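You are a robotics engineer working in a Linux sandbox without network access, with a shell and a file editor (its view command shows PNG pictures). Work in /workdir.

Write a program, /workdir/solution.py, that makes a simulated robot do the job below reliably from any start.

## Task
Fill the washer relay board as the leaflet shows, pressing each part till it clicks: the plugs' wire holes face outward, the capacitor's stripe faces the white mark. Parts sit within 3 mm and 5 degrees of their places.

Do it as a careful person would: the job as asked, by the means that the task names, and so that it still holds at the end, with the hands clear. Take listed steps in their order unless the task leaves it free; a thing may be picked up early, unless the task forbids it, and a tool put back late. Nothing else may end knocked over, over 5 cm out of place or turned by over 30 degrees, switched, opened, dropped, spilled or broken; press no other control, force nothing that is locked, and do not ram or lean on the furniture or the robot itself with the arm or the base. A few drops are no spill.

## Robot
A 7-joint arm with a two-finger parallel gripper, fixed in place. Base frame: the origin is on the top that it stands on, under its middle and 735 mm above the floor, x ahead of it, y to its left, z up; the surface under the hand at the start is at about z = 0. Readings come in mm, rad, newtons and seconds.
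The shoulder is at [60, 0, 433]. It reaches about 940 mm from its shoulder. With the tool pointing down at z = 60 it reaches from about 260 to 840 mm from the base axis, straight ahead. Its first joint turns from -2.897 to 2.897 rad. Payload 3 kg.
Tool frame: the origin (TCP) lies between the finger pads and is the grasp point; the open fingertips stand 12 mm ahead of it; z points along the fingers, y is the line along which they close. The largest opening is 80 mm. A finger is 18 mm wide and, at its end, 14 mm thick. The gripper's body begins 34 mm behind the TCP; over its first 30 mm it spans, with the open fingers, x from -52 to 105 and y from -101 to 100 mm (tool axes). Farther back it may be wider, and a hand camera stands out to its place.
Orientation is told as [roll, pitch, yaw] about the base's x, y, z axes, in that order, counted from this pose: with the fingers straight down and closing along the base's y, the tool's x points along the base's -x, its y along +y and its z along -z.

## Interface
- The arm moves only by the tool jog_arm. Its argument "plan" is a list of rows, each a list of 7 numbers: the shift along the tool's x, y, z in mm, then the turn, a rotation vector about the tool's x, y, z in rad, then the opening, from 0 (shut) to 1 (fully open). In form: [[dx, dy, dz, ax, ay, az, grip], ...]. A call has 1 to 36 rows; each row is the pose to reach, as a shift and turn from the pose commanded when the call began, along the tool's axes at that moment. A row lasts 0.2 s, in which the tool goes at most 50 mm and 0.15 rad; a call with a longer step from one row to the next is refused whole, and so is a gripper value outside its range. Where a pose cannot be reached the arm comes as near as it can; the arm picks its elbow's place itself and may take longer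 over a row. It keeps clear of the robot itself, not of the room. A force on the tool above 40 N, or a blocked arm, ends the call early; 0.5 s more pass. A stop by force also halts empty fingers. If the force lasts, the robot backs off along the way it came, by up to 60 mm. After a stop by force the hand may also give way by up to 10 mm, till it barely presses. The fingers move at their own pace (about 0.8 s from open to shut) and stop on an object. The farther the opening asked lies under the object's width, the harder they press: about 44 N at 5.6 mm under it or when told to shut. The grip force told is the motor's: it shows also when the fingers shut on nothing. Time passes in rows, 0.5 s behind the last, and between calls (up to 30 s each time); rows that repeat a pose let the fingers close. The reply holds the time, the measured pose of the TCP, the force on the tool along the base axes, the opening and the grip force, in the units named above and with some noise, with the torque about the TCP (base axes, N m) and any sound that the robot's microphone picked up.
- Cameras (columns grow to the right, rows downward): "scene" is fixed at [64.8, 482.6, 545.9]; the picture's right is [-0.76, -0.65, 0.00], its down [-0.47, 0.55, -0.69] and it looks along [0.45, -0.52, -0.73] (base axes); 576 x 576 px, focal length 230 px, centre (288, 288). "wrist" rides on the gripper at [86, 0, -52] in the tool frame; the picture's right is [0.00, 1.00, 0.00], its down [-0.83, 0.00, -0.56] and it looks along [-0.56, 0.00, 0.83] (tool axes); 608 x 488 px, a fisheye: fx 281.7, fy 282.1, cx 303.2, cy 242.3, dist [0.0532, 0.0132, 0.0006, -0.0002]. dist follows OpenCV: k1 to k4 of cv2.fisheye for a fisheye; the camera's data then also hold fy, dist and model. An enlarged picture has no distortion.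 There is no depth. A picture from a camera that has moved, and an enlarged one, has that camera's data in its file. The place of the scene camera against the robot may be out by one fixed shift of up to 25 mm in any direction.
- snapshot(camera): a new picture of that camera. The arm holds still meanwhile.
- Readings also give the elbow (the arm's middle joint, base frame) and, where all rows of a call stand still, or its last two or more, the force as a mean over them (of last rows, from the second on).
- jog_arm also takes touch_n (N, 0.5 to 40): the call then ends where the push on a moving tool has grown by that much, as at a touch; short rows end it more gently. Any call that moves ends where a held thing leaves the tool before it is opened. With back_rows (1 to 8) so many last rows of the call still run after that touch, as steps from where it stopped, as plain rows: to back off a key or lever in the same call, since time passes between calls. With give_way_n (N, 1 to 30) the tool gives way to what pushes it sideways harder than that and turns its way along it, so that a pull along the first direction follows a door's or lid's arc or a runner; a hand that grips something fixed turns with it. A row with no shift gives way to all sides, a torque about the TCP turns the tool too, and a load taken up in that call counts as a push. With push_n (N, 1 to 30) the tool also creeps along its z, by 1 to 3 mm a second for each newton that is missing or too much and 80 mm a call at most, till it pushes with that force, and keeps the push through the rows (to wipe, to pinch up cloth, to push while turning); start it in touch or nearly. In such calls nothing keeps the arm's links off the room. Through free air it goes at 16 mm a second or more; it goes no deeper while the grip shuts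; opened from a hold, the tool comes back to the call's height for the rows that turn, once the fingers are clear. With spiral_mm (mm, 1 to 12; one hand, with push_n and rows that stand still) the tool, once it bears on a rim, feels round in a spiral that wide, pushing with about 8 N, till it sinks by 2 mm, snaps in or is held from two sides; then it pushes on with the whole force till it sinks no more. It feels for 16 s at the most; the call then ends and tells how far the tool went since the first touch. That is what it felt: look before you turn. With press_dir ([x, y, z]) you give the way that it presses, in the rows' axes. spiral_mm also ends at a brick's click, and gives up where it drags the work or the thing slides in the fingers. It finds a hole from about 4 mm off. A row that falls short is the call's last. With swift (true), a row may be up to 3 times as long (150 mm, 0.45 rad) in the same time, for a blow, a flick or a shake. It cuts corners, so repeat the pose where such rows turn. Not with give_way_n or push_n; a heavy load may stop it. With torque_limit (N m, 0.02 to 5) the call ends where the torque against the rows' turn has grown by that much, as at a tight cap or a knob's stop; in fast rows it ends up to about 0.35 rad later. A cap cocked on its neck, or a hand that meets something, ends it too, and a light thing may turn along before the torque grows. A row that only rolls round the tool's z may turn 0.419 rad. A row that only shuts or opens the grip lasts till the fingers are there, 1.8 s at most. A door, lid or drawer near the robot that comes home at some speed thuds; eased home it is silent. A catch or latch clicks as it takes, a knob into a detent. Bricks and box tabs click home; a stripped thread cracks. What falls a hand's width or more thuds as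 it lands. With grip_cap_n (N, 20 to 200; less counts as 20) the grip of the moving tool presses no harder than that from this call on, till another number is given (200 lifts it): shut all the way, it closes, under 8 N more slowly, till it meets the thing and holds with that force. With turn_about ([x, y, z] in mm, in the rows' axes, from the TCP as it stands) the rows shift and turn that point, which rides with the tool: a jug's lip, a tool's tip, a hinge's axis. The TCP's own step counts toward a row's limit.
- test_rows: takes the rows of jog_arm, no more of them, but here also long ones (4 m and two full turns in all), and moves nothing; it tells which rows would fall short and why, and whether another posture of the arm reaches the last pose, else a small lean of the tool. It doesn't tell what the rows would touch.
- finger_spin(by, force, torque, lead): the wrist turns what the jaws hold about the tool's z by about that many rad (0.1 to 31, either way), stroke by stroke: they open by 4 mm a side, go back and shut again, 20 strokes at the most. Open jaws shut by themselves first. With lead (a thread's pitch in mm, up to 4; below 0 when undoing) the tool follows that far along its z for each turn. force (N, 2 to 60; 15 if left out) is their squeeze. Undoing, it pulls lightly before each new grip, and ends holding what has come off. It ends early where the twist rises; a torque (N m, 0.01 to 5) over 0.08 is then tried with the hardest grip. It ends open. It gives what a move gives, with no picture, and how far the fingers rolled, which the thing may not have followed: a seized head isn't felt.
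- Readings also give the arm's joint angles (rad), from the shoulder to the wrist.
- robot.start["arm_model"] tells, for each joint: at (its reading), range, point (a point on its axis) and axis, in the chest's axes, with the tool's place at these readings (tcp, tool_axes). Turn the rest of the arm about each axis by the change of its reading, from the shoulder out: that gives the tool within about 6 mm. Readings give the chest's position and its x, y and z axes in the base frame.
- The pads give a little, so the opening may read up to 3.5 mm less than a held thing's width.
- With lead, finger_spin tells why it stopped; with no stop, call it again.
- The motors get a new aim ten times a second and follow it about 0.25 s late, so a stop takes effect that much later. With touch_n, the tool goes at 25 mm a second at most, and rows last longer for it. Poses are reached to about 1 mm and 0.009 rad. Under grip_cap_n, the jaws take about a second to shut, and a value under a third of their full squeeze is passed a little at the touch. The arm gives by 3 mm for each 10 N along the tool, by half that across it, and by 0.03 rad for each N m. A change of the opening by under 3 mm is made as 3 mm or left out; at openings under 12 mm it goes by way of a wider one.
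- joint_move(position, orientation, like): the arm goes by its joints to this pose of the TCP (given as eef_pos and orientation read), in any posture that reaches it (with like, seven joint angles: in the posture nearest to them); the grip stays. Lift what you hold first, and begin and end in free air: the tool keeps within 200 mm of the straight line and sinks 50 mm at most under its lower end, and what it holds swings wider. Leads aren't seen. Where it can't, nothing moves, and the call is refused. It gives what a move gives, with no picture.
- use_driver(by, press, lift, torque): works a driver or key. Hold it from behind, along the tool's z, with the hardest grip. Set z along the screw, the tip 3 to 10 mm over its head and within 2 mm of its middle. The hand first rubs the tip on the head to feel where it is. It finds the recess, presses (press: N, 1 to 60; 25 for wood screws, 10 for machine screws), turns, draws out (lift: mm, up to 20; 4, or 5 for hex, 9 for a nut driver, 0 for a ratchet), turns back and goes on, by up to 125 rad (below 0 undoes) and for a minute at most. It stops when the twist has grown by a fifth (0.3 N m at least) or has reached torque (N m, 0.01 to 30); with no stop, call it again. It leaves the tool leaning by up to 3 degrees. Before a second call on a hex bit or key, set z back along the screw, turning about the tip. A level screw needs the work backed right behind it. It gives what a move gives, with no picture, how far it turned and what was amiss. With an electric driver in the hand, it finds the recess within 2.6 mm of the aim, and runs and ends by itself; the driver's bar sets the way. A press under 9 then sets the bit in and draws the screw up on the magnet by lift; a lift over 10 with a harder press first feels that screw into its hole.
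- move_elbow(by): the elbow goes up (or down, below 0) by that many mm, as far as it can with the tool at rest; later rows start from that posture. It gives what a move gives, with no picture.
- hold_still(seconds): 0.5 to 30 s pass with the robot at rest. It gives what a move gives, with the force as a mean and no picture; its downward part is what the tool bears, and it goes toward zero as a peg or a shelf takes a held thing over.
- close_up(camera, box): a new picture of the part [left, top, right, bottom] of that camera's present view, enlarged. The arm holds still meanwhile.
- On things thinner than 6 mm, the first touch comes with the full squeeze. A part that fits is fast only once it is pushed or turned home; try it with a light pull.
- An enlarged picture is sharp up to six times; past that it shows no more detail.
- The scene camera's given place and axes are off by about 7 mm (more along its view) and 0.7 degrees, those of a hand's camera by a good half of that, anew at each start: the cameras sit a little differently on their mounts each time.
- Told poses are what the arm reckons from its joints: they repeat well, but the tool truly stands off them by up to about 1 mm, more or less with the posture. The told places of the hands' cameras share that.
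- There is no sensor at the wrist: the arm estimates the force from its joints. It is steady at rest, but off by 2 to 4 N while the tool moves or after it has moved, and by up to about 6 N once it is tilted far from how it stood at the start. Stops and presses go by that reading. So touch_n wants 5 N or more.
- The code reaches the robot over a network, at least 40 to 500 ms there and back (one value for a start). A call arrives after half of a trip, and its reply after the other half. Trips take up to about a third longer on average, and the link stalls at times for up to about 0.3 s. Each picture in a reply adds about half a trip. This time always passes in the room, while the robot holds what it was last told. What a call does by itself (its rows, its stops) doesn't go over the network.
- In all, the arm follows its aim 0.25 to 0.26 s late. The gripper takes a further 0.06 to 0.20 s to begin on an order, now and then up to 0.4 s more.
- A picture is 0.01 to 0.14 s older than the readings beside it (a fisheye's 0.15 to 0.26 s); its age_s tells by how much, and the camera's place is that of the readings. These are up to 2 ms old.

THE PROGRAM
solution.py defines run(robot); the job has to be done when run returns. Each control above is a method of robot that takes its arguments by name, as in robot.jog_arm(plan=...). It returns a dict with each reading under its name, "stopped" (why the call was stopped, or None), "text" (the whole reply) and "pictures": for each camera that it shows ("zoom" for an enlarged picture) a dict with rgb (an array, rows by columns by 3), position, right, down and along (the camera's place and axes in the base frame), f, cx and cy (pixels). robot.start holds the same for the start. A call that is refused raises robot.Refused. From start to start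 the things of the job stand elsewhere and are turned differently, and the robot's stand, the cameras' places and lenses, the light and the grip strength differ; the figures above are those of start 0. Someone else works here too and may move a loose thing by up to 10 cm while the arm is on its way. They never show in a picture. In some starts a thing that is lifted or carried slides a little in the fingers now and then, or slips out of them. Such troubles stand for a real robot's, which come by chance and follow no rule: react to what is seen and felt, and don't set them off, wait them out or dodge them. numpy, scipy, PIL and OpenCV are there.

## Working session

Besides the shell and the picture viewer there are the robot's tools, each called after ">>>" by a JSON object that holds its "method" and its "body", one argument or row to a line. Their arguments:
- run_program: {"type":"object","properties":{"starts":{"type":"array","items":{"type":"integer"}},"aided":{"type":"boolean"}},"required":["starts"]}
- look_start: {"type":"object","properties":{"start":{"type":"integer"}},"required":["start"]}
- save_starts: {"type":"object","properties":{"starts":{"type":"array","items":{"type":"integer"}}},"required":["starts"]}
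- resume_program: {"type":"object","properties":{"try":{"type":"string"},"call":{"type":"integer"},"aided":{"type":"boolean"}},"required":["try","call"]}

Start 0 reads:
t: 0.0
eef_pos: [471.5, -115.0, 307.3]
orientation: [0.0, 0.0, -0.002]
force: [-0.1, 0.2, 0.3]
torque: [-0.02, 0.0, 0.0]
gripper_width: 80.0
grasp_force: 0.0
joint angles: [0.414, -0.206, -0.705, 2.608, -0.206, 0.702, -0.12]
elbow: [79.0, -49.9, 755.1]
chest position: [0.1, 0.0, 433.1]
chest axes: [[1.0, -0.0002, 0.0], [0.0002, 1.0, 0.0], [0.0, 0.0, 1.0]]
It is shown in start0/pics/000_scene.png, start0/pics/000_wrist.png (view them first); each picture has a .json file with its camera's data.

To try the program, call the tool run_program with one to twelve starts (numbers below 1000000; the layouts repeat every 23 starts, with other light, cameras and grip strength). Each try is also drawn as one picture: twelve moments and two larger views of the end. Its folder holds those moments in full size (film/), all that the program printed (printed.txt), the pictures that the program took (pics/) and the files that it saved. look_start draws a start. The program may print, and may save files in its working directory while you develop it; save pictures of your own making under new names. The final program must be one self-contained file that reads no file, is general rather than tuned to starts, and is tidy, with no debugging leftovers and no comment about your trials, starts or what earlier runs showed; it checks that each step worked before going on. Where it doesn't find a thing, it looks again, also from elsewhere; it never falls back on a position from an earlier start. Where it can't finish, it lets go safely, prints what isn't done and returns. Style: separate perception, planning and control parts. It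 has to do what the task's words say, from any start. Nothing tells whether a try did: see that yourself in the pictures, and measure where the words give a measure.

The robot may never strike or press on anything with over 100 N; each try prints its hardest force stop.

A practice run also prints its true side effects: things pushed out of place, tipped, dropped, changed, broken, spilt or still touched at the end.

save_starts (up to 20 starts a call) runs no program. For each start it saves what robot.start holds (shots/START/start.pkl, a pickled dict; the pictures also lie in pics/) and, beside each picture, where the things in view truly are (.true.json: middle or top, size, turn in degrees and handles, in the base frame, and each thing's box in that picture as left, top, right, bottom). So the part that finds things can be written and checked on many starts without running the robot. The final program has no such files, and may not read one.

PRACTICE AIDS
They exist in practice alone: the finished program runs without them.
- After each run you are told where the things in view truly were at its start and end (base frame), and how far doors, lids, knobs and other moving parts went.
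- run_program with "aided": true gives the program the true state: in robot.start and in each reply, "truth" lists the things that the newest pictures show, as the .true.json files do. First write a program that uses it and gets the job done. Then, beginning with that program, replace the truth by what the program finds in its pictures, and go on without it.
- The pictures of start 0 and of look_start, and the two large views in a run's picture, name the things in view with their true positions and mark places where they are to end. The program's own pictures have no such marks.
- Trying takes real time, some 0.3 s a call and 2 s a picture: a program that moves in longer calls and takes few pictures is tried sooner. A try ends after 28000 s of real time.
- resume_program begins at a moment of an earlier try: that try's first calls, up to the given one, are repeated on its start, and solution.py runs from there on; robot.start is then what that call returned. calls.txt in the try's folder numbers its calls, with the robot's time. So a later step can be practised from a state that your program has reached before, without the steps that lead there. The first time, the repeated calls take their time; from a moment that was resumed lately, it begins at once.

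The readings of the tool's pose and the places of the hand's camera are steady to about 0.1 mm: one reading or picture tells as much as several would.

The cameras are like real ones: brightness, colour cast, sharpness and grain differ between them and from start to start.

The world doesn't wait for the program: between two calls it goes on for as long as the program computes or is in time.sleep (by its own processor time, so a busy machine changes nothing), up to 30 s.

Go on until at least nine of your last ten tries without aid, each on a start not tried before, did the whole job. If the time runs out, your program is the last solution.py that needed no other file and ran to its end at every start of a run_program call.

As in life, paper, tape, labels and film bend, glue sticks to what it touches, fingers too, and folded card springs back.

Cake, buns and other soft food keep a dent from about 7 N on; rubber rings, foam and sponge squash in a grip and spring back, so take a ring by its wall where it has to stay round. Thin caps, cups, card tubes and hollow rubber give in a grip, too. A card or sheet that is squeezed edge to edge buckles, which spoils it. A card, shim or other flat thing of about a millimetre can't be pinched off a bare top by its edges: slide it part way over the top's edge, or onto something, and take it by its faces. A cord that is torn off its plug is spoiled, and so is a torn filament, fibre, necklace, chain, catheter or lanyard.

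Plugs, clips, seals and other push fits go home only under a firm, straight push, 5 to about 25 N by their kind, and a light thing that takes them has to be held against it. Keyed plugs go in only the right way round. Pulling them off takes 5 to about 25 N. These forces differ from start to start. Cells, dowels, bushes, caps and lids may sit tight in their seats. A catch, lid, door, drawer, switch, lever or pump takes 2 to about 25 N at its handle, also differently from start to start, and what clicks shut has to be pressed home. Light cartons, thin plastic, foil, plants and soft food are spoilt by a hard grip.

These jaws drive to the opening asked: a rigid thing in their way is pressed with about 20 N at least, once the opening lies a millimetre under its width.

```bash
cd /workdir; ls -laR . | head -50; cat start0/pics/*.json; nproc; free -g; python3 -c "import numpy, scipy, cv2; print(numpy.__version__, scipy.__version__, cv2.__version__)"
```

```text
.:
total 16
drwxr-xr-x  4 agent agent 4096 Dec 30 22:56 .
drwxr-xr-x 22 root  root  4096 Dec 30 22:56 ..
drwxr-xr-x  2 agent agent 4096 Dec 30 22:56 pics
drwxr-xr-x  3 agent agent 4096 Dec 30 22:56 start0

./pics:
total 8
drwxr-xr-x 2 agent agent 4096 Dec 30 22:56 .
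drwxr-xr-x 4 agent agent 4096 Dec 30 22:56 ..

./start0:
total 12
drwxr-xr-x 3 agent agent 4096 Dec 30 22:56 .
drwxr-xr-x 4 agent agent 4096 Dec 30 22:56 ..
drwxr-xr-x 2 agent agent 4096 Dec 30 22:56 pics

./start0/pics:
total 804
drwxr-xr-x 2 agent agent   4096 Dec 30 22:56 .
drwxr-xr-x 3 agent agent   4096 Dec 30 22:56 ..
-rw-r--r-- 1 agent agent    194 Jan  1  1970 000_scene.json
-rw-r--r-- 1 agent agent 404525 Jan  1  1970 000_scene.png
-rw-r--r-- 1 agent agent    270 Jan  1  1970 000_wrist.json
-rw-r--r-- 1 agent agent 399585 Jan  1  1970 000_wrist.png
{"position": [64.8, 482.6, 545.9], "right": [-0.7614, -0.6483, 0.0], "down": [-0.4709, 0.553, -0.6874], "along": [0.4456, -0.5233, -0.7263], "f": 230.3, "cx": 288.0, "cy": 288.0, "age_s": 0.067}{"position": [384.9, -115.5, 358.8], "right": [0.0018, 1.0, 0.0001], "down": [0.8268, -0.0015, 0.5625], "along": [0.5625, -0.0009, -0.8268], "f": 281.7, "cx": 303.2, "cy": 242.3, "fy": 282.1, "dist": [0.0532, 0.0132, 0.0006, -0.0002], "model": "fisheye", "age_s": 0.193}2
               total        used        free      shared  buff/cache   available
Mem:               3           0           3           0           0           3
Swap:              0           0           0
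2.3.5 1.16.1 4.12.0
```

View /workdir/start0/pics/000_scene.png

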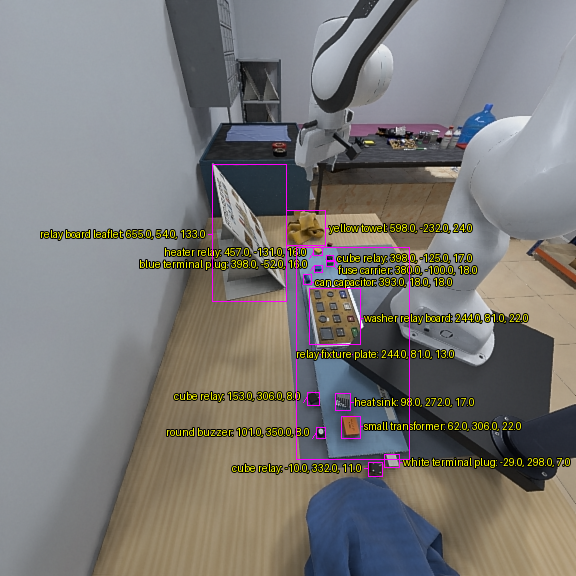

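View /workdir/start0/pics/000_wrist.png

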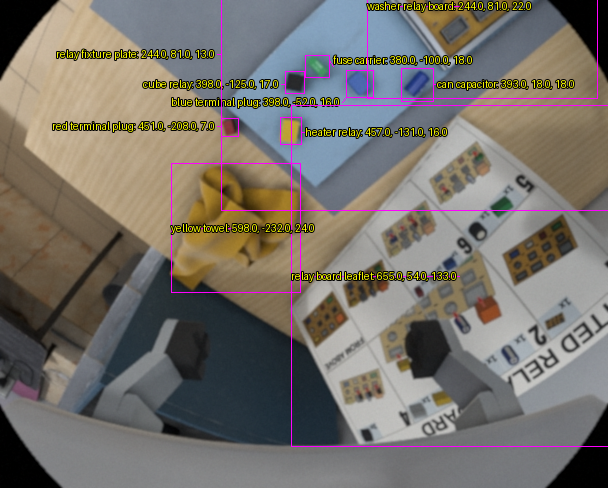

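>>> {"method": "save_starts", "body": {
  "starts": [0,1,2,3,4,5,6,7,8,9,10,11,12,13,14,15,16,17,18,19]
}}

```text
shots/0: start.pkl, pics/000_scene.true.json, pics/000_wrist.true.json
shots/1: start.pkl, pics/000_scene.true.json, pics/000_wrist.true.json
shots/2: start.pkl, pics/000_scene.true.json, pics/000_wrist.true.json
shots/3: start.pkl, pics/000_scene.true.json, pics/000_wrist.true.json
shots/4: start.pkl, pics/000_scene.true.json, pics/000_wrist.true.json
shots/5: start.pkl, pics/000_scene.true.json, pics/000_wrist.true.json
shots/6: start.pkl, pics/000_scene.true.json, pics/000_wrist.true.json
shots/7: start.pkl, pics/000_scene.true.json, pics/000_wrist.true.json
shots/8: start.pkl, pics/000_scene.true.json, pics/000_wrist.true.json
shots/9: start.pkl, pics/000_scene.true.json, pics/000_wrist.true.json
shots/10: start.pkl, pics/000_scene.true.json, pics/000_wrist.true.json
shots/11: start.pkl, pics/000_scene.true.json, pics/000_wrist.true.json
shots/12: start.pkl, pics/000_scene.true.json, pics/000_wrist.true.json
shots/13: start.pkl, pics/000_scene.true.json, pics/000_wrist.true.json
shots/14: start.pkl, pics/000_scene.true.json, pics/000_wrist.true.json
shots/15: start.pkl, pics/000_scene.true.json, pics/000_wrist.true.json
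shots/16: start.pkl, pics/000_scene.true.json, pics/000_wrist.true.json
shots/17: start.pkl, pics/000_scene.true.json, pics/000_wrist.true.json
shots/18: start.pkl, pics/000_scene.true.json, pics/000_wrist.true.json
shots/19: start.pkl, pics/000_scene.true.json, pics/000_wrist.true.json
```

>>> {"method": "look_start", "body": {
  "start": 1
}}

```text
t: 0.0
eef_pos: [534.1, -107.4, 282.7]
orientation: [-0.002, 0.0, 0.003]
force: [0.0, 0.0, 0.0]
torque: [0.02, 0.0, 0.0]
gripper_width: 80.1
grasp_force: 0.1
joint angles: [-0.22, 0.052, -0.003, 2.435, -0.002, 0.654, -0.225]
elbow: [156.1, -22.1, 743.9]
chest position: [-0.1, 0.2, 433.0]
chest axes: [[1.0, -0.0002, 0.0], [0.0002, 1.0, 0.0], [0.0, 0.0, 1.0]]
pictures: runs/002_start1/pics/000_scene.png, runs/002_start1/pics/000_wrist.png
```

```bash
cd /workdir; ls -R shots/0 runs; cat shots/0/pics/000_scene.true.json; echo; python3 -c "
import pickle
d=pickle.load(open('shots/0/start.pkl','rb'))
for k,v in d.items():
    if k=='pictures':
        for c,p in v.items(): print(c,{a:(b if a!='rgb' else b.shape) for a,b in p.items()})
    else: print(k,v)
"
```

```text
runs:
002_start1

runs/002_start1:
pics

runs/002_start1/pics:
000_scene.json
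000_scene.png
000_wrist.json
000_wrist.png

shots/0:
pics
start.pkl

shots/0/pics:
000_scene.json
000_scene.png
000_scene.true.json
000_wrist.json
000_wrist.png
000_wrist.true.json
{"time_s": 0.0, "things": [{"name": "small transformer", "centre": [62.0, 306.0, 22.0], "size": [32.0, 27.0, 26.0], "yaw": -45.0, "tilt": 0, "foot_top_z": [9.0, 35.0], "box": [341, 416, 360, 438]}, {"name": "can capacitor", "centre": [393.0, 18.0, 18.0], "size": [18.0, 18.0, 30.0], "yaw": 61.0, "tilt": 90, "foot_top_z": [9.0, 27.0], "box": [303, 274, 311, 284]}, {"name": "heat sink", "centre": [98.0, 272.0, 17.0], "size": [28.0, 16.0, 26.0], "yaw": -152.0, "tilt": 90, "foot_top_z": [9.0, 25.0], "box": [335, 393, 350, 410]}, {"name": "heater relay", "centre": [457.0, -131.0, 16.0], "size": [28.0, 13.0, 22.0], "yaw": -10.0, "tilt": 90, "foot_top_z": [9.0, 22.0], "box": [313, 247, 322, 255]}, {"name": "cube relay", "centre": [153.0, 306.0, 8.0], "size": [19.0, 15.0, 21.0], "yaw": 158.0, "tilt": 90, "foot_top_z": [0.0, 15.0], "box": [307, 392, 319, 405]}, {"name": "cube relay", "centre": [-10.0, 332.0, 11.0], "size": [19.0, 15.0, 21.0], "yaw": -154.0, "tilt": 180, "foot_top_z": [0.0, 21.0], "box": [368, 462, 382, 476]}, {"name": "cube relay", "centre": [398.0, -125.0, 17.0], "size": [19.0, 15.0, 21.0], "yaw": 77.0, "tilt": 90, "foot_top_z": [9.0, 24.0], "box": [326, 255, 333, 261]}, {"name": "round buzzer", "centre": [101.0, 350.0, 8.0], "size": [16.0, 16.0, 16.0], "yaw": -19.0, "tilt": 0, "foot_top_z": [0.0, 16.0], "box": [316, 427, 325, 438]}, {"name": "fuse carrier", "centre": [380.0, -100.0, 18.0], "size": [25.0, 11.0, 18.0], "yaw": 45.0, "tilt": 0, "foot_top_z": [9.0, 27.0], "box": [326, 260, 334, 266]}, {"name": "red terminal plug", "centre": [451.0, -208.0, 7.0], "size": [13.0, 13.0, 19.0],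 "yaw": -64.0, "tilt": 90, "foot_top_z": [0.0, 13.0]}, {"name": "white terminal plug", "centre": [-29.0, 298.0, 7.0], "size": [18.0, 13.0, 19.0], "yaw": -137.0, "tilt": 90, "foot_top_z": [0.0, 13.0], "box": [384, 454, 399, 467]}, {"name": "blue terminal plug", "centre": [398.0, -52.0, 16.0], "size": [23.0, 13.0, 19.0], "yaw": -136.0, "tilt": 90, "foot_top_z": [9.0, 22.0], "box": [314, 265, 322, 272]}, {"name": "relay board leaflet", "centre": [655.0, 54.0, 133.0], "size": [420.0, 193.0, 265.0], "yaw": -33.0, "tilt": 0, "foot_top_z": [0.0, 265.0], "box": [212, 164, 286, 301]}, {"name": "yellow towel", "centre": [598.0, -232.0, 24.0], "corners": [[545.0, -123.0, 7.0], [502.0, -234.0, 14.0], [687.0, -345.0, 18.0], [727.0, -315.0, 13.0]], "top_z": 76.0, "own_corners": [[551.0, -160.0, 3.0], [655.0, -184.0, 5.0], [727.0, -315.0, 13.0], [569.0, -170.0, 40.0]], "lies_open": 0.24, "box": [286, 210, 325, 245]}, {"name": "washer relay board", "centre": [244.0, 81.0, 22.0], "size": [200.0, 120.0, 10.0], "yaw": -45.0, "tilt": 0, "foot_top_z": [17.0, 27.0], "box": [309, 288, 360, 344]}, {"name": "relay fixture plate", "centre": [244.0, 81.0, 13.0], "size": [670.0, 160.0, 26.0], "yaw": -45.0, "tilt": 0, "foot_top_z": [0.0, 26.0], "box": [296, 247, 409, 459]}]}
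stopped None
text t: 0.0
eef_pos: [471.5, -115.0, 307.3]
orientation: [0.0, 0.0, -0.002]
force: [-0.1, 0.2, 0.3]
torque: [-0.02, 0.0, 0.0]
gripper_width: 80.0
grasp_force: 0.0
joint angles: [0.414, -0.206, -0.705, 2.608, -0.206, 0.702, -0.12]
elbow: [79.0, -49.9, 755.1]
chest position: [0.1, 0.0, 433.1]
chest axes: [[1.0, -0.0002, 0.0], [0.0002, 1.0, 0.0], [0.0, 0.0, 1.0]]
t 0.0
eef_pos [471.5, -115.0, 307.3]
orientation [0.0, 0.0, -0.002]
force [-0.1, 0.2, 0.3]
torque [-0.02, 0.0, 0.0]
gripper_width 80.0
grasp_force 0.0
joint angles [0.414, -0.206, -0.705, 2.608, -0.206, 0.702, -0.12]
elbow [79.0, -49.9, 755.1]
chest position [0.1, 0.0, 433.1]
chest axes [[1.0, -0.0002, 0.0], [0.0002, 1.0, 0.0], [0.0, 0.0, 1.0]]
scene {'position': array([ 64.8, 482.6, 545.9]), 'right': array([-0.7614, -0.6483,  0.    ]), 'down': array([-0.4709,  0.553 , -0.6874]), 'along': array([ 0.4456, -0.5233, -0.7263]), 'f': 230.3, 'cx': 288.0, 'cy': 288.0, 'age_s': 0.067, 'rgb': (576, 576, 3)}
wrist {'position': array([ 384.9, -115.5,  358.8]), 'right': array([1.8e-03, 1.0e+00, 1.0e-04]), 'down': array([ 0.8268, -0.0015,  0.5625]), 'along': array([ 0.5625, -0.0009, -0.8268]), 'f': 281.7, 'cx': 303.2, 'cy': 242.3, 'fy': 282.1, 'dist': array([ 0.0532,  0.0132,  0.0006, -0.0002]), 'model': 'fisheye', 'age_s': 0.193, 'rgb': (488, 608, 3)}
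arm_model {'at': [0.41417, -0.20612, -0.70476, 2.60787, -0.20612, 0.70145, -0.12095], 'range': [[-2.86234, 2.86234], [-1.72788, 1.72788], [-2.86234, 2.86234], [0.10472, 3.03687], [-2.86234, 2.86234], [-0.57596, 3.12414], [-3.64774, 2.07694]], 'point': [[60.0, 0.0, 0.0], [60.0, 0.0, 0.0], [0.8, -26.0, 309.3], [78.6, -50.2, 322.2], [384.0, -104.4, 81.2], [384.0, -104.4, 81.2], [471.4, -115.1, -25.7]], 'axis': [[0.0, 0.0, 1.0], [-0.4025, 0.9154, 0.0], [-0.1873, -0.0824, 0.9788], [0.2739, 0.9526, 0.1326], [0.6412, -0.0781, -0.7634], [0.1214, 0.9926, 0.0004], [0.0008, 0.0003, -1.0]], 'slides': [False, False, False, False, False, False, False], 'tcp': [471.5, -115.1, -125.7], 'tool_axes': [[-1.0, 0.0008, -0.0008], [0.0008, 1.0, 0.0003], [0.0008, 0.0003, -1.0]]}
```

View /workdir/runs/002_start1/pics/000_scene.png

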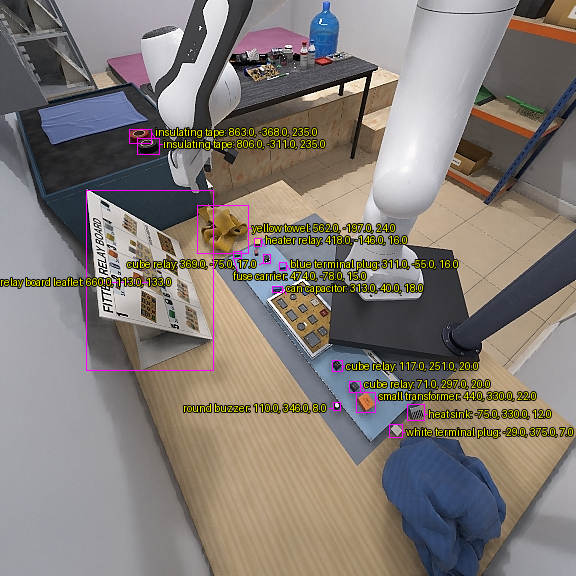

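View /workdir/runs/002_start1/pics/000_wrist.png

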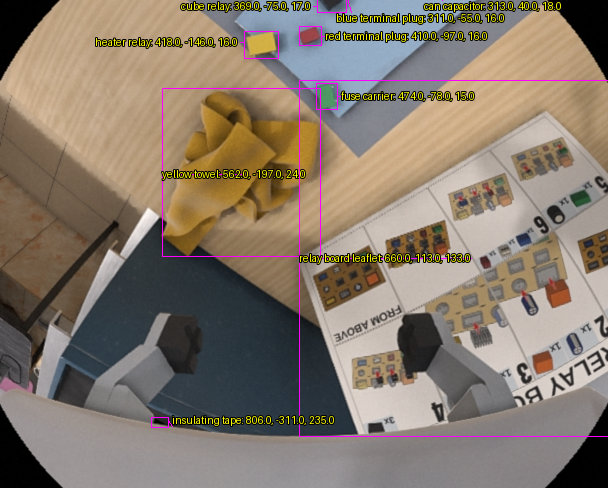

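>>> {"method": "save_starts", "body": {
  "starts": [20,21,22,23,24,46]
}}

```text
shots/20: start.pkl, pics/000_scene.true.json, pics/000_wrist.true.json
shots/21: start.pkl, pics/000_scene.true.json, pics/000_wrist.true.json
shots/22: start.pkl, pics/000_scene.true.json, pics/000_wrist.true.json
shots/23: start.pkl, pics/000_scene.true.json, pics/000_wrist.true.json
shots/24: start.pkl, pics/000_scene.true.json, pics/000_wrist.true.json
shots/46: start.pkl, pics/000_scene.true.json, pics/000_wrist.true.json
```

```bash
cd /workdir; cat > tab.py <<'E'
import json,pickle,sys,glob
for s in [int(a) for a in sys.argv[1:]]:
    d=pickle.load(open(f'shots/{s}/start.pkl','rb'))
    print('=== start',s,d['eef_pos'],d['orientation'],d['chest position'],'scene',d['pictures']['scene']['position'],d['pictures']['scene']['f'],d['pictures']['scene']['rgb'].shape, 'wrist',d['pictures']['wrist']['f'],d['pictures']['wrist']['rgb'].shape,d['pictures']['wrist'].get('model'))
    t=json.load(open(f'shots/{s}/pics/000_scene.true.json'))['things']
    for x in t:
        print('  %-22s'%x['name'],x['centre'] if 'centre' in x else '',x.get('size'),x.get('yaw'),x.get('tilt'),x.get('foot_top_z'), '' if 'box' in x else 'nobox')
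E
python3 tab.py 0 1 2 3 4 5 6 7
```

```text
=== start 0 [471.5, -115.0, 307.3] [0.0, 0.0, -0.002] [0.1, 0.0, 433.1] scene [ 64.8 482.6 545.9] 230.3 (576, 576, 3) wrist 281.7 (488, 608, 3) fisheye
  small transformer      [62.0, 306.0, 22.0] [32.0, 27.0, 26.0] -45.0 0 [9.0, 35.0] 
  can capacitor          [393.0, 18.0, 18.0] [18.0, 18.0, 30.0] 61.0 90 [9.0, 27.0] 
  heat sink              [98.0, 272.0, 17.0] [28.0, 16.0, 26.0] -152.0 90 [9.0, 25.0] 
  heater relay           [457.0, -131.0, 16.0] [28.0, 13.0, 22.0] -10.0 90 [9.0, 22.0] 
  cube relay             [153.0, 306.0, 8.0] [19.0, 15.0, 21.0] 158.0 90 [0.0, 15.0] 
  cube relay             [-10.0, 332.0, 11.0] [19.0, 15.0, 21.0] -154.0 180 [0.0, 21.0] 
  cube relay             [398.0, -125.0, 17.0] [19.0, 15.0, 21.0] 77.0 90 [9.0, 24.0] 
  round buzzer           [101.0, 350.0, 8.0] [16.0, 16.0, 16.0] -19.0 0 [0.0, 16.0] 
  fuse carrier           [380.0, -100.0, 18.0] [25.0, 11.0, 18.0] 45.0 0 [9.0, 27.0] 
  red terminal plug      [451.0, -208.0, 7.0] [13.0, 13.0, 19.0] -64.0 90 [0.0, 13.0] nobox
  white terminal plug    [-29.0, 298.0, 7.0] [18.0, 13.0, 19.0] -137.0 90 [0.0, 13.0] 
  blue terminal plug     [398.0, -52.0, 16.0] [23.0, 13.0, 19.0] -136.0 90 [9.0, 22.0] 
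  relay board leaflet    [655.0, 54.0, 133.0] [420.0, 193.0, 265.0] -33.0 0 [0.0, 265.0] 
  yellow towel           [598.0, -232.0, 24.0] None None None None 
  washer relay board     [244.0, 81.0, 22.0] [200.0, 120.0, 10.0] -45.0 0 [17.0, 27.0] 
  relay fixture plate    [244.0, 81.0, 13.0] [670.0, 160.0, 26.0] -45.0 0 [0.0, 26.0] 
=== start 1 [534.1, -107.4, 282.7] [-0.002, 0.0, 0.003] [-0.1, 0.2, 433.0] scene [223.1 481.6 704.6] 265.1 (576, 576, 3) wrist 281.7 (488, 608, 3) fisheye
  small transformer      [44.0, 330.0, 22.0] [32.0, 27.0, 26.0] 128.0 0 [9.0, 35.0] 
  can capacitor          [313.0, 40.0, 18.0] [18.0, 18.0, 30.0] 131.0 90 [9.0, 27.0] 
  heat sink              [-75.0, 330.0, 12.0] [28.0, 16.0, 26.0] -156.0 113 [0.0, 25.0] 
  heater relay           [418.0, -146.0, 16.0] [28.0, 13.0, 22.0] -81.0 90 [9.0, 22.0] 
  cube relay             [117.0, 251.0, 20.0] [19.0, 15.0, 21.0] 135.0 0 [9.0, 30.0] 
  cube relay             [71.0, 297.0, 20.0] [19.0, 15.0, 21.0] 135.0 0 [9.0, 30.0] 
  cube relay             [369.0, -75.0, 17.0] [19.0, 15.0, 21.0] 39.0 90 [9.0, 24.0] 
  round buzzer           [110.0, 346.0, 8.0] [16.0, 16.0, 16.0] 123.0 0 [0.0, 16.0] 
  fuse carrier           [474.0, -78.0, 15.0] [25.0, 11.0, 18.0] 16.0 90 [9.0, 20.0] 
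  red terminal plug      [410.0, -97.0, 16.0] [13.0, 13.0, 19.0] 21.0 90 [9.0, 22.0] nobox
  white terminal plug    [-29.0, 375.0, 7.0] [18.0, 13.0, 19.0] -132.0 90 [0.0, 13.0] 
  blue terminal plug     [311.0, -55.0, 16.0] [23.0, 13.0, 19.0] -76.0 90 [9.0, 22.0] 
  yellow towel           [562.0, -197.0, 24.0] None None None None 
  relay board leaflet    [660.0, 113.0, 133.0] [420.0, 193.0, 265.0] -55.0 0 [0.0, 265.0] 
  insulating tape        [806.0, -311.0, 235.0] [62.0, 62.0, 19.0] 45.0 0 [225.0, 244.0] 
  insulating tape        [863.0, -368.0, 235.0] [62.0, 62.0, 19.0] 45.0 0 [225.0, 244.0] 
=== start 2 [481.2, -104.4, 355.9] [-0.003, 0.0, 0.007] [0.1, 0.0, 433.0] scene [  54.  -479.2  706.5] 252.0 (576, 576, 3) wrist 281.7 (488, 608, 3) fisheye
  small transformer      [493.0, 164.0, 22.0] [32.0, 27.0, 26.0] -131.0 0 [9.0, 35.0] 
  can capacitor          [220.0, -134.0, 18.0] [18.0, 18.0, 30.0] -40.0 90 [9.0, 27.0] 
  heat sink              [547.0, 184.0, 17.0] [28.0, 16.0, 26.0] -40.0 90 [9.0, 25.0] 
  heater relay           [50.0, -255.0, 16.0] [28.0, 13.0, 22.0] 141.0 90 [9.0, 22.0] 
  cube relay             [507.0, 70.0, 17.0] [19.0, 15.0, 21.0] -46.0 90 [9.0, 24.0] 
  cube relay             [515.0, 205.0, 17.0] [19.0, 15.0, 21.0] -161.0 90 [9.0, 24.0] nobox
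  cube relay             [159.0, -229.0, 17.0] [19.0, 15.0, 21.0] 2.0 90 [9.0, 24.0] 
  round buzzer           [384.0, 104.0, 17.0] [16.0, 16.0, 16.0] 45.0 0 [9.0, 25.0] nobox
  fuse carrier           [111.0, -156.0, 15.0] [25.0, 11.0, 18.0] 163.0 90 [9.0, 20.0] 
  red terminal plug      [102.0, -262.0, 16.0] [13.0, 13.0, 19.0] 71.0 90 [9.0, 22.0] 
  white terminal plug    [488.0, 230.0, 16.0] [18.0, 13.0, 19.0] 22.0 90 [9.0, 22.0] nobox
  blue terminal plug     [166.0, -145.0, 16.0] [23.0, 13.0, 19.0] 10.0 90 [9.0, 22.0] 
  washer relay board     [293.0, -32.0, 22.0] [200.0, 120.0, 10.0] -135.0 0 [17.0, 27.0] 
  relay fixture plate    [293.0, -32.0, 13.0] [670.0, 160.0, 26.0] -135.0 0 [0.0, 26.0] 
=== start 3 [479.9, 287.6, 264.7] [0.0, 0.002, 0.0] [0.0, 0.1, 432.9] scene [223.9 483.  543.8] 263.7 (576, 576, 3) wrist 281.7 (488, 608, 3) fisheye
  small transformer      [7.0, 348.0, 14.0] [32.0, 27.0, 26.0] -146.0 90 [0.0, 27.0] 
  can capacitor          [381.0, 22.0, 18.0] [18.0, 18.0, 30.0] -170.0 90 [9.0, 27.0] 
  heat sink              [30.0, 273.0, 17.0] [28.0, 16.0, 26.0] 59.0 90 [9.0, 25.0] 
  heater relay           [462.0, -191.0, 11.0] [28.0, 13.0, 22.0] 44.0 117 [0.0, 22.0] 
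  cube relay             [130.0, 321.0, 13.0] [19.0, 15.0, 21.0] 165.0 113 [0.0, 26.0] 
  cube relay             [106.0, 262.0, 20.0] [19.0, 15.0, 21.0] 135.0 0 [9.0, 30.0] 
  cube relay             [479.0, -52.0, 17.0] [19.0, 15.0, 21.0] -51.0 90 [9.0, 24.0] 
  round buzzer           [113.0, 360.0, 8.0] [16.0, 16.0, 16.0] 144.0 92 [-4.0, 19.0] 
  fuse carrier           [420.0, -86.0, 15.0] [25.0, 11.0, 18.0] 86.0 90 [9.0, 20.0] 
  red terminal plug      [426.0, -146.0, 19.0] [13.0, 13.0, 19.0] -135.0 0 [9.0, 28.0] 
  white terminal plug    [-56.0, 275.0, 7.0] [18.0, 13.0, 19.0] 174.0 90 [0.0, 13.0] 
  blue terminal plug     [349.0, -40.0, 16.0] [23.0, 13.0, 19.0] 108.0 90 [9.0, 22.0] 
  relay board leaflet    [662.0, 58.0, 133.0] [420.0, 193.0, 265.0] -41.0 0 [0.0, 265.0] 
  washer relay board     [244.0, 81.0, 22.0] [200.0, 120.0, 10.0] -45.0 0 [17.0, 27.0] 
  relay fixture plate    [244.0, 81.0, 13.0] [670.0, 160.0, 26.0] -45.0 0 [0.0, 26.0] 
=== start 4 [23.0, -488.3, 340.3] [0.0, 0.0, -0.002] [-0.3, -0.1, 432.9] scene [ 385.8 -631.2  706.7] 239.1 (576, 576, 3) wrist 281.7 (488, 608, 3) fisheye
  small transformer      [260.0, 173.0, 22.0] [32.0, 27.0, 26.0] -90.0 0 [9.0, 35.0] 
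  can capacitor          [372.0, -453.0, 9.0] [18.0, 18.0, 30.0] -47.0 90 [-3.0, 21.0] 
  heater relay           [98.0, -509.0, 7.0] [28.0, 13.0, 22.0] 21.0 90 [0.0, 13.0] 
  cube relay             [269.0, 110.0, 17.0] [19.0, 15.0, 21.0] -118.0 90 [9.0, 24.0] 
  cube relay             [252.0, 241.0, 8.0] [19.0, 15.0, 21.0] -126.0 90 [0.0, 15.0] nobox
  cube relay             [260.0, -340.0, 20.0] [19.0, 15.0, 21.0] 90.0 0 [9.0, 30.0] 
  fuse carrier           [208.0, -330.0, 15.0] [25.0, 11.0, 18.0] -48.0 90 [9.0, 20.0] 
  red terminal plug      [193.0, -428.0, 16.0] [13.0, 13.0, 19.0] -176.0 90 [9.0, 22.0] 
  white terminal plug    [213.0, 205.0, 16.0] [18.0, 13.0, 19.0] 180.0 90 [9.0, 22.0] nobox
  blue terminal plug     [307.0, -334.0, 16.0] [23.0, 13.0, 19.0] 77.0 90 [9.0, 22.0] 
  yellow towel           [259.0, -587.0, 24.0] None None None None 
=== start 5 [69.8, -540.0, 325.9] [0.0, 0.0, 0.0] [-0.0, -0.0, 433.1] scene [ 216.3 -630.8  705.3] 247.0 (576, 576, 3) wrist 281.7 (488, 608, 3) fisheye
  small transformer      [213.0, 174.0, 22.0] [32.0, 27.0, 26.0] 176.0 0 [9.0, 35.0] 
  can capacitor          [249.0, -300.0, 18.0] [18.0, 18.0, 30.0] -13.0 90 [9.0, 27.0] 
  heat sink              [198.0, 110.0, 22.0] [28.0, 16.0, 26.0] 0.0 0 [9.0, 35.0] 
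  heater relay           [170.0, -400.0, 16.0] [28.0, 13.0, 22.0] -131.0 90 [9.0, 22.0] 
  cube relay             [298.0, 137.0, 17.0] [19.0, 15.0, 21.0] 129.0 90 [9.0, 24.0] 
  cube relay             [254.0, 138.0, 17.0] [19.0, 15.0, 21.0] 107.0 90 [9.0, 24.0] 
  cube relay             [280.0, -374.0, 17.0] [19.0, 15.0, 21.0] -2.0 90 [9.0, 24.0] 
  round buzzer           [198.0, 45.0, 17.0] [16.0, 16.0, 16.0] 90.0 0 [9.0, 25.0] nobox
  fuse carrier           [222.0, -367.0, 15.0] [25.0, 11.0, 18.0] -25.0 90 [9.0, 20.0] 
  red terminal plug      [263.0, -446.0, 16.0] [13.0, 13.0, 19.0] 88.0 90 [9.0, 22.0] 
  blue terminal plug     [268.0, -243.0, 16.0] [23.0, 13.0, 19.0] 170.0 90 [9.0, 22.0] 
  yellow towel           [259.0, -587.0, 24.0] None None None None 
  insulating tape        [350.0, -840.0, 235.0] [62.0, 62.0, 19.0] 0.0 0 [225.0, 244.0] nobox
=== start 6 [480.1, 71.2, 298.0] [0.0, 0.0, -0.002] [-0.1, 0.2, 433.0] scene [ 60.2 481.  544.9] 236.8 (576, 576, 3) wrist 281.7 (488, 608, 3) fisheye
  small transformer      [26.0, 342.0, 22.0] [32.0, 27.0, 26.0] -45.0 0 [9.0, 35.0] 
  can capacitor          [460.0, -10.0, 15.0] [18.0, 18.0, 30.0] 44.0 116 [0.0, 30.0] 
  heat sink              [27.0, 253.0, 22.0] [28.0, 16.0, 26.0] 45.0 0 [9.0, 35.0] 
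  heater relay           [427.0, -97.0, 16.0] [28.0, 13.0, 22.0] -164.0 90 [9.0, 22.0] 
  cube relay             [117.0, 251.0, 20.0] [19.0, 15.0, 21.0] 135.0 0 [9.0, 30.0] 
  cube relay             [71.0, 297.0, 20.0] [19.0, 15.0, 21.0] 135.0 0 [9.0, 30.0] 
  cube relay             [459.0, -57.0, 17.0] [19.0, 15.0, 21.0] 118.0 90 [9.0, 24.0] 
  round buzzer           [75.0, 376.0, 8.0] [16.0, 16.0, 16.0] 154.0 0 [0.0, 16.0] 
  fuse carrier           [373.0, -74.0, 15.0] [25.0, 11.0, 18.0] 13.0 90 [9.0, 20.0] 
  red terminal plug      [403.0, -225.0, 7.0] [13.0, 13.0, 19.0] 26.0 90 [0.0, 13.0] nobox
  white terminal plug    [-107.0, 309.0, 7.0] [18.0, 13.0, 19.0] -62.0 90 [0.0, 13.0] 
  blue terminal plug     [351.0, 65.0, 16.0] [23.0, 13.0, 19.0] 172.0 90 [9.0, 22.0] 
  relay board leaflet    [632.0, 85.0, 133.0] [420.0, 193.0, 265.0] -61.0 0 [0.0, 265.0] 
  washer relay board     [209.0, 117.0, 22.0] [200.0, 120.0, 10.0] -45.0 0 [17.0, 27.0] 
  yellow towel           [562.0, -197.0, 24.0] None None None None 
  relay fixture plate    [209.0, 117.0, 13.0] [670.0, 160.0, 26.0] -45.0 0 [0.0, 26.0] 
=== start 7 [112.5, -394.2, 328.6] [0.0, 0.0, -0.002] [-0.1, 0.1, 433.1] scene [ 215.6 -625.   550.7] 250.0 (576, 576, 3) wrist 281.7 (488, 608, 3) fisheye
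  small transformer      [260.0, 173.0, 22.0] [32.0, 27.0, 26.0] -90.0 0 [9.0, 35.0] 
  can capacitor          [278.0, -284.0, 18.0] [18.0, 18.0, 30.0] 16.0 90 [9.0, 27.0] 
  heat sink              [198.0, 110.0, 22.0] [28.0, 16.0, 26.0] 0.0 0 [9.0, 35.0] 
  heater relay           [260.0, -405.0, 20.0] [28.0, 13.0, 22.0] 0.0 0 [9.0, 31.0] 
  cube relay             [324.0, 118.0, 12.0] [19.0, 15.0, 21.0] -46.0 76 [0.0, 24.0] 
  cube relay             [260.0, 110.0, 20.0] [19.0, 15.0, 21.0] 90.0 0 [9.0, 30.0] 
  cube relay             [210.0, -371.0, 17.0] [19.0, 15.0, 21.0] 175.0 90 [9.0, 24.0] 
  round buzzer           [300.0, 167.0, 17.0] [16.0, 16.0, 16.0] 90.0 0 [9.0, 25.0] nobox
  fuse carrier           [304.0, -396.0, 15.0] [25.0, 11.0, 18.0] -122.0 90 [9.0, 20.0] 
  red terminal plug      [221.0, -436.0, 16.0] [13.0, 13.0, 19.0] -122.0 90 [9.0, 22.0] 
  white terminal plug    [193.0, 214.0, 16.0] [18.0, 13.0, 19.0] -34.0 90 [9.0, 22.0] nobox
  blue terminal plug     [167.0, -294.0, 16.0] [23.0, 13.0, 19.0] 134.0 90 [9.0, 22.0] 
  yellow towel           [259.0, -587.0, 24.0] None None None None 
  washer relay board     [230.0, -115.0, 22.0] [200.0, 120.0, 10.0] -90.0 0 [17.0, 27.0] 
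  relay fixture plate    [230.0, -115.0, 13.0] [670.0, 160.0, 26.0] -90.0 0 [0.0, 26.0] 
```

```bash
cd /workdir; cat > tab2.py <<'E'
import json,pickle,sys,glob,numpy as np
ab={'small transformer':'TR','can capacitor':'CAP','heat sink':'HS','heater relay':'HR','cube relay':'CR','round buzzer':'BZ','fuse carrier':'FU','red terminal plug':'RP','white terminal plug':'WP','blue terminal plug':'BP'}
for s in [int(a) for a in sys.argv[1:]]:
    d=pickle.load(open(f'shots/{s}/start.pkl','rb'))
    t=json.load(open(f'shots/{s}/pics/000_scene.true.json'))['things']
    t2=json.load(open(f'shots/{s}/pics/000_wrist.true.json'))['things']
    for x in t2:
        if not any(y['name']==x['name'] and y['centre']==x['centre'] for y in t): t.append(x)
    print('== ',s,d['eef_pos'],d['chest position'][2],'scene',d['pictures']['scene']['position'], [(x['name'][6:13],x['centre'][:2],x['yaw']) for x in t if x['name'] in('washer relay board','relay board leaflet')])
    print('   ',' '.join('%s(%d,%d,z%d t%d)'%(ab[x['name']],x['centre'][0],x['centre'][1],x['foot_top_z'][0],x['tilt']) for x in t if x['name'] in ab))
    print('   ',set(x['name'] for x in t if x['name'] not in ab))
E
python3 tab2.py $(seq 0 24) 46
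```

```text
==  0 [471.5, -115.0, 307.3] 433.1 scene [ 64.8 482.6 545.9] [('board l', [655.0, 54.0], -33.0), (' relay ', [244.0, 81.0], -45.0)]
    TR(62,306,z9 t0) CAP(393,18,z9 t90) HS(98,272,z9 t90) HR(457,-131,z9 t90) CR(153,306,z0 t90) CR(-10,332,z0 t180) CR(398,-125,z9 t90) BZ(101,350,z0 t0) FU(380,-100,z9 t0) RP(451,-208,z0 t90) WP(-29,298,z0 t90) BP(398,-52,z9 t90)
    {'relay fixture plate', 'washer relay board', 'relay board leaflet', 'yellow towel'}
==  1 [534.1, -107.4, 282.7] 433.0 scene [223.1 481.6 704.6] [('board l', [660.0, 113.0], -55.0)]
    TR(44,330,z9 t0) CAP(313,40,z9 t90) HS(-75,330,z0 t113) HR(418,-146,z9 t90) CR(117,251,z9 t0) CR(71,297,z9 t0) CR(369,-75,z9 t90) BZ(110,346,z0 t0) FU(474,-78,z9 t90) RP(410,-97,z9 t90) WP(-29,375,z0 t90) BP(311,-55,z9 t90)
    {'relay board leaflet', 'yellow towel', 'insulating tape'}
==  2 [481.2, -104.4, 355.9] 433.0 scene [  54.  -479.2  706.5] [(' relay ', [293.0, -32.0], -135.0)]
    TR(493,164,z9 t0) CAP(220,-134,z9 t90) HS(547,184,z9 t90) HR(50,-255,z9 t90) CR(507,70,z9 t90) CR(515,205,z9 t90) CR(159,-229,z9 t90) BZ(384,104,z9 t0) FU(111,-156,z9 t90) RP(102,-262,z9 t90) WP(488,230,z9 t90) BP(166,-145,z9 t90)
    {'relay fixture plate', 'washer relay board'}
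==  3 [479.9, 287.6, 264.7] 432.9 scene [223.9 483.  543.8] [('board l', [662.0, 58.0], -41.0), (' relay ', [244.0, 81.0], -45.0)]
    TR(7,348,z0 t90) CAP(381,22,z9 t90) HS(30,273,z9 t90) HR(462,-191,z0 t117) CR(130,321,z0 t113) CR(106,262,z9 t0) CR(479,-52,z9 t90) BZ(113,360,z-4 t92) FU(420,-86,z9 t90) RP(426,-146,z9 t0) WP(-56,275,z0 t90) BP(349,-40,z9 t90)
    {'relay fixture plate', 'relay board leaflet', 'washer relay board'}
==  4 [23.0, -488.3, 340.3] 432.9 scene [ 385.8 -631.2  706.7] []
    TR(260,173,z9 t0) CAP(372,-453,z-3 t90) HR(98,-509,z0 t90) CR(269,110,z9 t90) CR(252,241,z0 t90) CR(260,-340,z9 t0) FU(208,-330,z9 t90) RP(193,-428,z9 t90) WP(213,205,z9 t90) BP(307,-334,z9 t90)
    {'yellow towel'}
==  5 [69.8, -540.0, 325.9] 433.1 scene [ 216.3 -630.8  705.3] []
    TR(213,174,z9 t0) CAP(249,-300,z9 t90) HS(198,110,z9 t0) HR(170,-400,z9 t90) CR(298,137,z9 t90) CR(254,138,z9 t90) CR(280,-374,z9 t90) BZ(198,45,z9 t0) FU(222,-367,z9 t90) RP(263,-446,z9 t90) BP(268,-243,z9 t90)
    {'yellow towel', 'insulating tape'}
==  6 [480.1, 71.2, 298.0] 433.0 scene [ 60.2 481.  544.9] [('board l', [632.0, 85.0], -61.0), (' relay ', [209.0, 117.0], -45.0)]
    TR(26,342,z9 t0) CAP(460,-10,z0 t116) HS(27,253,z9 t0) HR(427,-97,z9 t90) CR(117,251,z9 t0) CR(71,297,z9 t0) CR(459,-57,z9 t90) BZ(75,376,z0 t0) FU(373,-74,z9 t90) RP(403,-225,z0 t90) WP(-107,309,z0 t90) BP(351,65,z9 t90)
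    {'relay fixture plate', 'relay board leaflet', 'washer relay board', 'yellow towel'}
==  7 [112.5, -394.2, 328.6] 433.1 scene [ 215.6 -625.   550.7] [(' relay ', [230.0, -115.0], -90.0)]
    TR(260,173,z9 t0) CAP(278,-284,z9 t90) HS(198,110,z9 t0) HR(260,-405,z9 t0) CR(324,118,z0 t76) CR(260,110,z9 t0) CR(210,-371,z9 t90) BZ(300,167,z9 t0) FU(304,-396,z9 t90) RP(221,-436,z9 t90) WP(193,214,z9 t90) BP(167,-294,z9 t90)
    {'relay fixture plate', 'washer relay board', 'yellow towel'}
==  8 [393.7, -386.9, 333.4] 432.8 scene [  64.5 -483.6  705.1] [('board l', [548.0, -352.0], -94.0), (' relay ', [230.0, -115.0], -90.0)]
    TR(257,216,z9 t0) CAP(153,-304,z9 t90) HS(239,173,z9 t90) HR(260,-455,z0 t90) CR(286,99,z9 t90) CR(212,231,z0 t105) CR(247,-337,z9 t90) BZ(335,151,z-4 t92) FU(230,-390,z9 t90) RP(206,-444,z9 t90) BP(159,-266,z9 t90)
    {'washer relay board', 'relay board leaflet', 'yellow towel'}
==  9 [342.6, -342.8, 304.7] 433.1 scene [ 219.9 -483.7  543.2] [('board l', [481.0, -420.0], -85.0), (' relay ', [230.0, -115.0], -90.0)]
    TR(250,219,z9 t0) CAP(198,-303,z9 t90) HS(177,235,z0 t67) HR(260,-405,z9 t0) CR(260,45,z9 t0) CR(230,164,z9 t90) CR(303,-385,z9 t90) BZ(299,115,z9 t0) FU(179,-357,z9 t90) RP(209,-414,z9 t90) WP(198,170,z9 t0) BP(132,-295,z0 t0)
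    {'relay fixture plate', 'washer relay board', 'relay board leaflet', 'yellow towel'}
==  10 [355.8, -237.0, 301.1] 433.0 scene [ 228.7 -486.1  541.2] [(' relay ', [230.0, -215.0], -90.0), ('board l', [516.0, -533.0], -107.0)]
    TR(260,73,z9 t0) CAP(330,-565,z-3 t90) HS(188,99,z9 t90) HR(221,-518,z9 t90) CR(260,-55,z9 t0) CR(260,10,z9 t0) CR(181,-472,z9 t90) BZ(198,-55,z9 t0) FU(198,-440,z9 t0) RP(181,-539,z9 t90) WP(222,88,z9 t90) BP(170,-399,z9 t90)
    {'relay fixture plate', 'relay board leaflet', 'washer relay board'}
==  11 [197.7, -486.9, 252.3] 432.9 scene [ 389.8 -634.1  532.8] [('board l', [530.0, -390.0], -85.0), (' relay ', [230.0, -115.0], -90.0)]
    TR(260,173,z9 t0) CAP(275,-249,z9 t90) HS(198,110,z9 t0) HR(61,-470,z0 t90) CR(303,104,z9 t90) CR(260,110,z9 t0) CR(254,-363,z9 t90) BZ(198,45,z9 t0) FU(297,-344,z9 t90) RP(181,-466,z0 t90) WP(212,180,z9 t90) BP(177,-287,z9 t90)
    {'washer relay board', 'relay board leaflet', 'yellow towel', 'insulating tape'}
==  12 [464.4, -140.8, 254.1] 433.1 scene [ 391.5 -487.4  702.6] [('board l', [535.0, -255.0], -103.0), (' relay ', [230.0, -15.0], -90.0)]
    TR(234,263,z9 t0) CAP(163,-172,z9 t90) HS(240,326,z0 t81) HR(189,-308,z9 t90) CR(333,204,z0 t90) CR(260,210,z9 t0) CR(171,-234,z9 t90) BZ(198,145,z9 t0) FU(217,-232,z9 t90) RP(197,-361,z0 t90) BP(308,-289,z9 t90)
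    {'relay fixture plate', 'relay board leaflet', 'washer relay board'}
==  13 [220.9, -332.9, 355.3] 433.0 scene [ 390.8 -624.7  550.6] [('board l', [490.0, -310.0], -104.0)]
    TR(226,264,z9 t0) CAP(261,-153,z8 t90) HS(198,210,z9 t0) HR(33,-400,z0 t90) CR(260,145,z9 t0) CR(260,210,z9 t0) CR(303,-316,z9 t90) BZ(356,195,z0 t0) FU(262,-234,z9 t90) RP(221,-331,z9 t90) WP(206,319,z9 t90) BP(261,-187,z9 t90)
    {'relay board leaflet', 'yellow towel', 'insulating tape'}
==  14 [470.3, -212.1, 352.8] 432.9 scene [ 227.9 -480.8  544.2] [('board l', [522.0, -466.0], -81.0), (' relay ', [230.0, -115.0], -90.0)]
    TR(264,146,z9 t0) CAP(285,-244,z9 t90) HS(198,110,z9 t0) HR(237,-422,z9 t90) CR(301,97,z9 t90) CR(213,234,z0 t90) CR(282,-338,z9 t90) BZ(198,45,z9 t0) FU(246,-347,z9 t90) RP(222,-462,z0 t90) WP(257,239,z0 t90) BP(151,-265,z9 t90)
    {'relay fixture plate', 'relay board leaflet', 'washer relay board'}
==  15 [274.4, -483.5, 256.6] 433.0 scene [ 397.9 -633.7  543.2] [('board l', [542.0, -500.0], -79.0), (' relay ', [230.0, -215.0], -90.0)]
    TR(260,73,z9 t0) CAP(309,-439,z7 t90) HS(181,127,z0 t112) HR(250,-536,z9 t90) CR(260,-55,z9 t0) CR(222,119,z9 t90) CR(251,-465,z9 t90) BZ(323,68,z-4 t92) FU(169,-448,z9 t90) RP(225,-497,z9 t90) WP(262,17,z9 t90) BP(268,-353,z9 t90)
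    {'relay fixture plate', 'washer relay board', 'relay board leaflet', 'yellow towel'}
==  16 [453.3, -293.5, 347.0] 433.0 scene [  53.6 -629.2  704.5] [('board l', [470.0, -514.0], -86.0), (' relay ', [230.0, -215.0], -90.0)]
    TR(260,73,z9 t0) CAP(308,-543,z7 t90) HS(198,10,z9 t0) HR(211,-543,z9 t90) CR(260,-55,z9 t0) CR(204,112,z9 t90) CR(273,-428,z9 t90) BZ(198,-55,z9 t0) FU(267,-487,z9 t90) RP(266,-521,z9 t90) WP(198,70,z9 t0) BP(324,-494,z0 t90)
    {'relay fixture plate', 'relay board leaflet', 'washer relay board'}
==  17 [468.9, -124.4, 293.3] 432.9 scene [ 216.  -478.5  545. ] [('board l', [500.0, -414.0], -94.0), (' relay ', [230.0, -115.0], -90.0)]
    TR(244,154,z9 t0) CAP(166,-307,z9 t90) HS(194,210,z9 t90) HR(176,-437,z9 t90) CR(260,45,z9 t0) CR(260,110,z9 t0) CR(244,-352,z9 t90) BZ(330,134,z-2 t92) FU(197,-355,z9 t90) RP(214,-435,z9 t90) WP(198,170,z9 t0) BP(260,-247,z9 t90)
    {'relay fixture plate', 'relay board leaflet', 'washer relay board'}
==  18 [490.3, 266.9, 266.5] 433.1 scene [228.1 636.2 543. ] [('board l', [505.0, 49.0], -107.0), (' relay ', [230.0, 385.0], -90.0)]
    TR(239,712,z9 t0) CAP(283,242,z9 t90) HS(198,610,z9 t0) HR(260,95,z9 t0) CR(260,545,z9 t0) CR(260,610,z9 t0) CR(294,179,z9 t90) BZ(336,715,z-4 t92) FU(171,114,z9 t90) RP(223,52,z9 t90) WP(244,669,z9 t90) BP(158,248,z9 t90)
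    {'relay fixture plate', 'relay board leaflet', 'washer relay board'}
==  19 [428.2, -218.1, 271.1] 433.0 scene [ 227.1 -489.4  683.5] [('board l', [561.0, -400.0], -84.0), (' relay ', [230.0, -115.0], -90.0)]
    TR(238,229,z0 t22) CAP(325,-445,z-4 t90) HS(259,174,z9 t90) HR(197,-471,z0 t180) CR(334,130,z0 t0) CR(260,110,z9 t0) CR(294,-399,z9 t90) BZ(293,91,z9 t0) FU(192,-358,z9 t90) RP(154,-470,z0 t90) WP(193,247,z0 t90) BP(237,-298,z9 t90)
    {'relay fixture plate', 'relay board leaflet', 'washer relay board'}
==  20 [487.3, -110.2, 324.3] 433.0 scene [ 405.3 -477.7  706. ] [('board l', [524.0, -183.0], -98.0), (' relay ', [230.0, 85.0], -90.0)]
    TR(195,431,z0 t30) CAP(273,-81,z7 t90) HS(250,382,z9 t90) HR(169,-238,z9 t90) CR(308,360,z9 t90) CR(260,310,z9 t0) CR(292,-227,z9 t90) BZ(198,245,z9 t0) FU(205,-125,z9 t90) RP(261,-281,z0 t90) BP(167,-77,z9 t90)
    {'relay board leaflet', 'washer relay board'}
==  21 [437.2, 210.3, 335.6] 433.0 scene [ 55.9 627.9 706. ] [('board l', [588.0, 81.0], -38.0), (' relay ', [173.0, 152.0], -45.0)]
    TR(-9,377,z9 t0) CAP(331,81,z9 t90) HS(-76,370,z9 t90) HR(409,-80,z9 t90) CR(21,402,z9 t90) CR(35,332,z9 t0) CR(418,-25,z9 t90) BZ(76,354,z9 t0) FU(363,49,z9 t90) RP(403,-177,z0 t90) WP(-157,319,z0 t90) BP(253,45,z9 t90)
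    {'relay fixture plate', 'relay board leaflet', 'washer relay board'}
==  22 [477.5, 87.7, 341.2] 432.8 scene [ 224.7 -471.3  555.9] [('board l', [503.0, -165.0], -97.0), (' relay ', [230.0, 185.0], -90.0)]
    TR(250,449,z9 t0) CAP(244,-3,z9 t90) HS(198,410,z9 t0) HR(260,-105,z9 t0) CR(303,499,z9 t90) CR(253,513,z9 t90) CR(291,-56,z9 t90) BZ(198,345,z9 t0) FU(194,-86,z9 t90) RP(218,-134,z9 t90) WP(213,519,z9 t90) BP(168,53,z9 t90)
    {'relay fixture plate', 'relay board leaflet', 'washer relay board'}
==  23 [387.1, -225.7, 261.4] 432.9 scene [ 64.1 483.3 545.1] [(' relay ', [244.0, 81.0], -45.0), ('board l', [655.0, 54.0], -33.0)]
    TR(62,306,z9 t0) CAP(393,18,z9 t90) HS(98,272,z9 t90) HR(457,-131,z9 t90) CR(153,306,z0 t90) CR(-10,332,z0 t180) CR(398,-125,z9 t90) BZ(101,350,z0 t0) FU(380,-100,z9 t0) RP(451,-208,z0 t90) WP(-29,298,z0 t90) BP(398,-52,z9 t90)
    {'relay fixture plate', 'washer relay board', 'relay board leaflet', 'yellow towel'}
==  24 [506.5, 239.1, 294.8] 433.1 scene [ 61.7 483.1 546. ] [('board l', [660.0, 113.0], -55.0), (' relay ', [209.0, 117.0], -45.0)]
    TR(44,330,z9 t0) CAP(313,40,z9 t90) HS(-75,330,z0 t113) HR(418,-146,z9 t90) CR(117,251,z9 t0) CR(71,297,z9 t0) CR(369,-75,z9 t90) BZ(110,346,z0 t0) FU(474,-78,z9 t90) RP(410,-97,z9 t90) WP(-29,375,z0 t90) BP(311,-55,z9 t90)
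    {'relay fixture plate', 'relay board leaflet', 'washer relay board'}
==  46 [404.8, -310.3, 347.1] 432.9 scene [212.5 476.3 548.1] []
    TR(62,306,z9 t0) CAP(393,18,z9 t90) HS(98,272,z9 t90) HR(457,-131,z9 t90) CR(153,306,z0 t90) CR(-10,332,z0 t180) CR(398,-125,z9 t90) BZ(101,350,z0 t0) FU(380,-100,z9 t0) RP(451,-208,z0 t90) WP(-29,298,z0 t90) BP(398,-52,z9 t90)
    {'yellow towel'}
```

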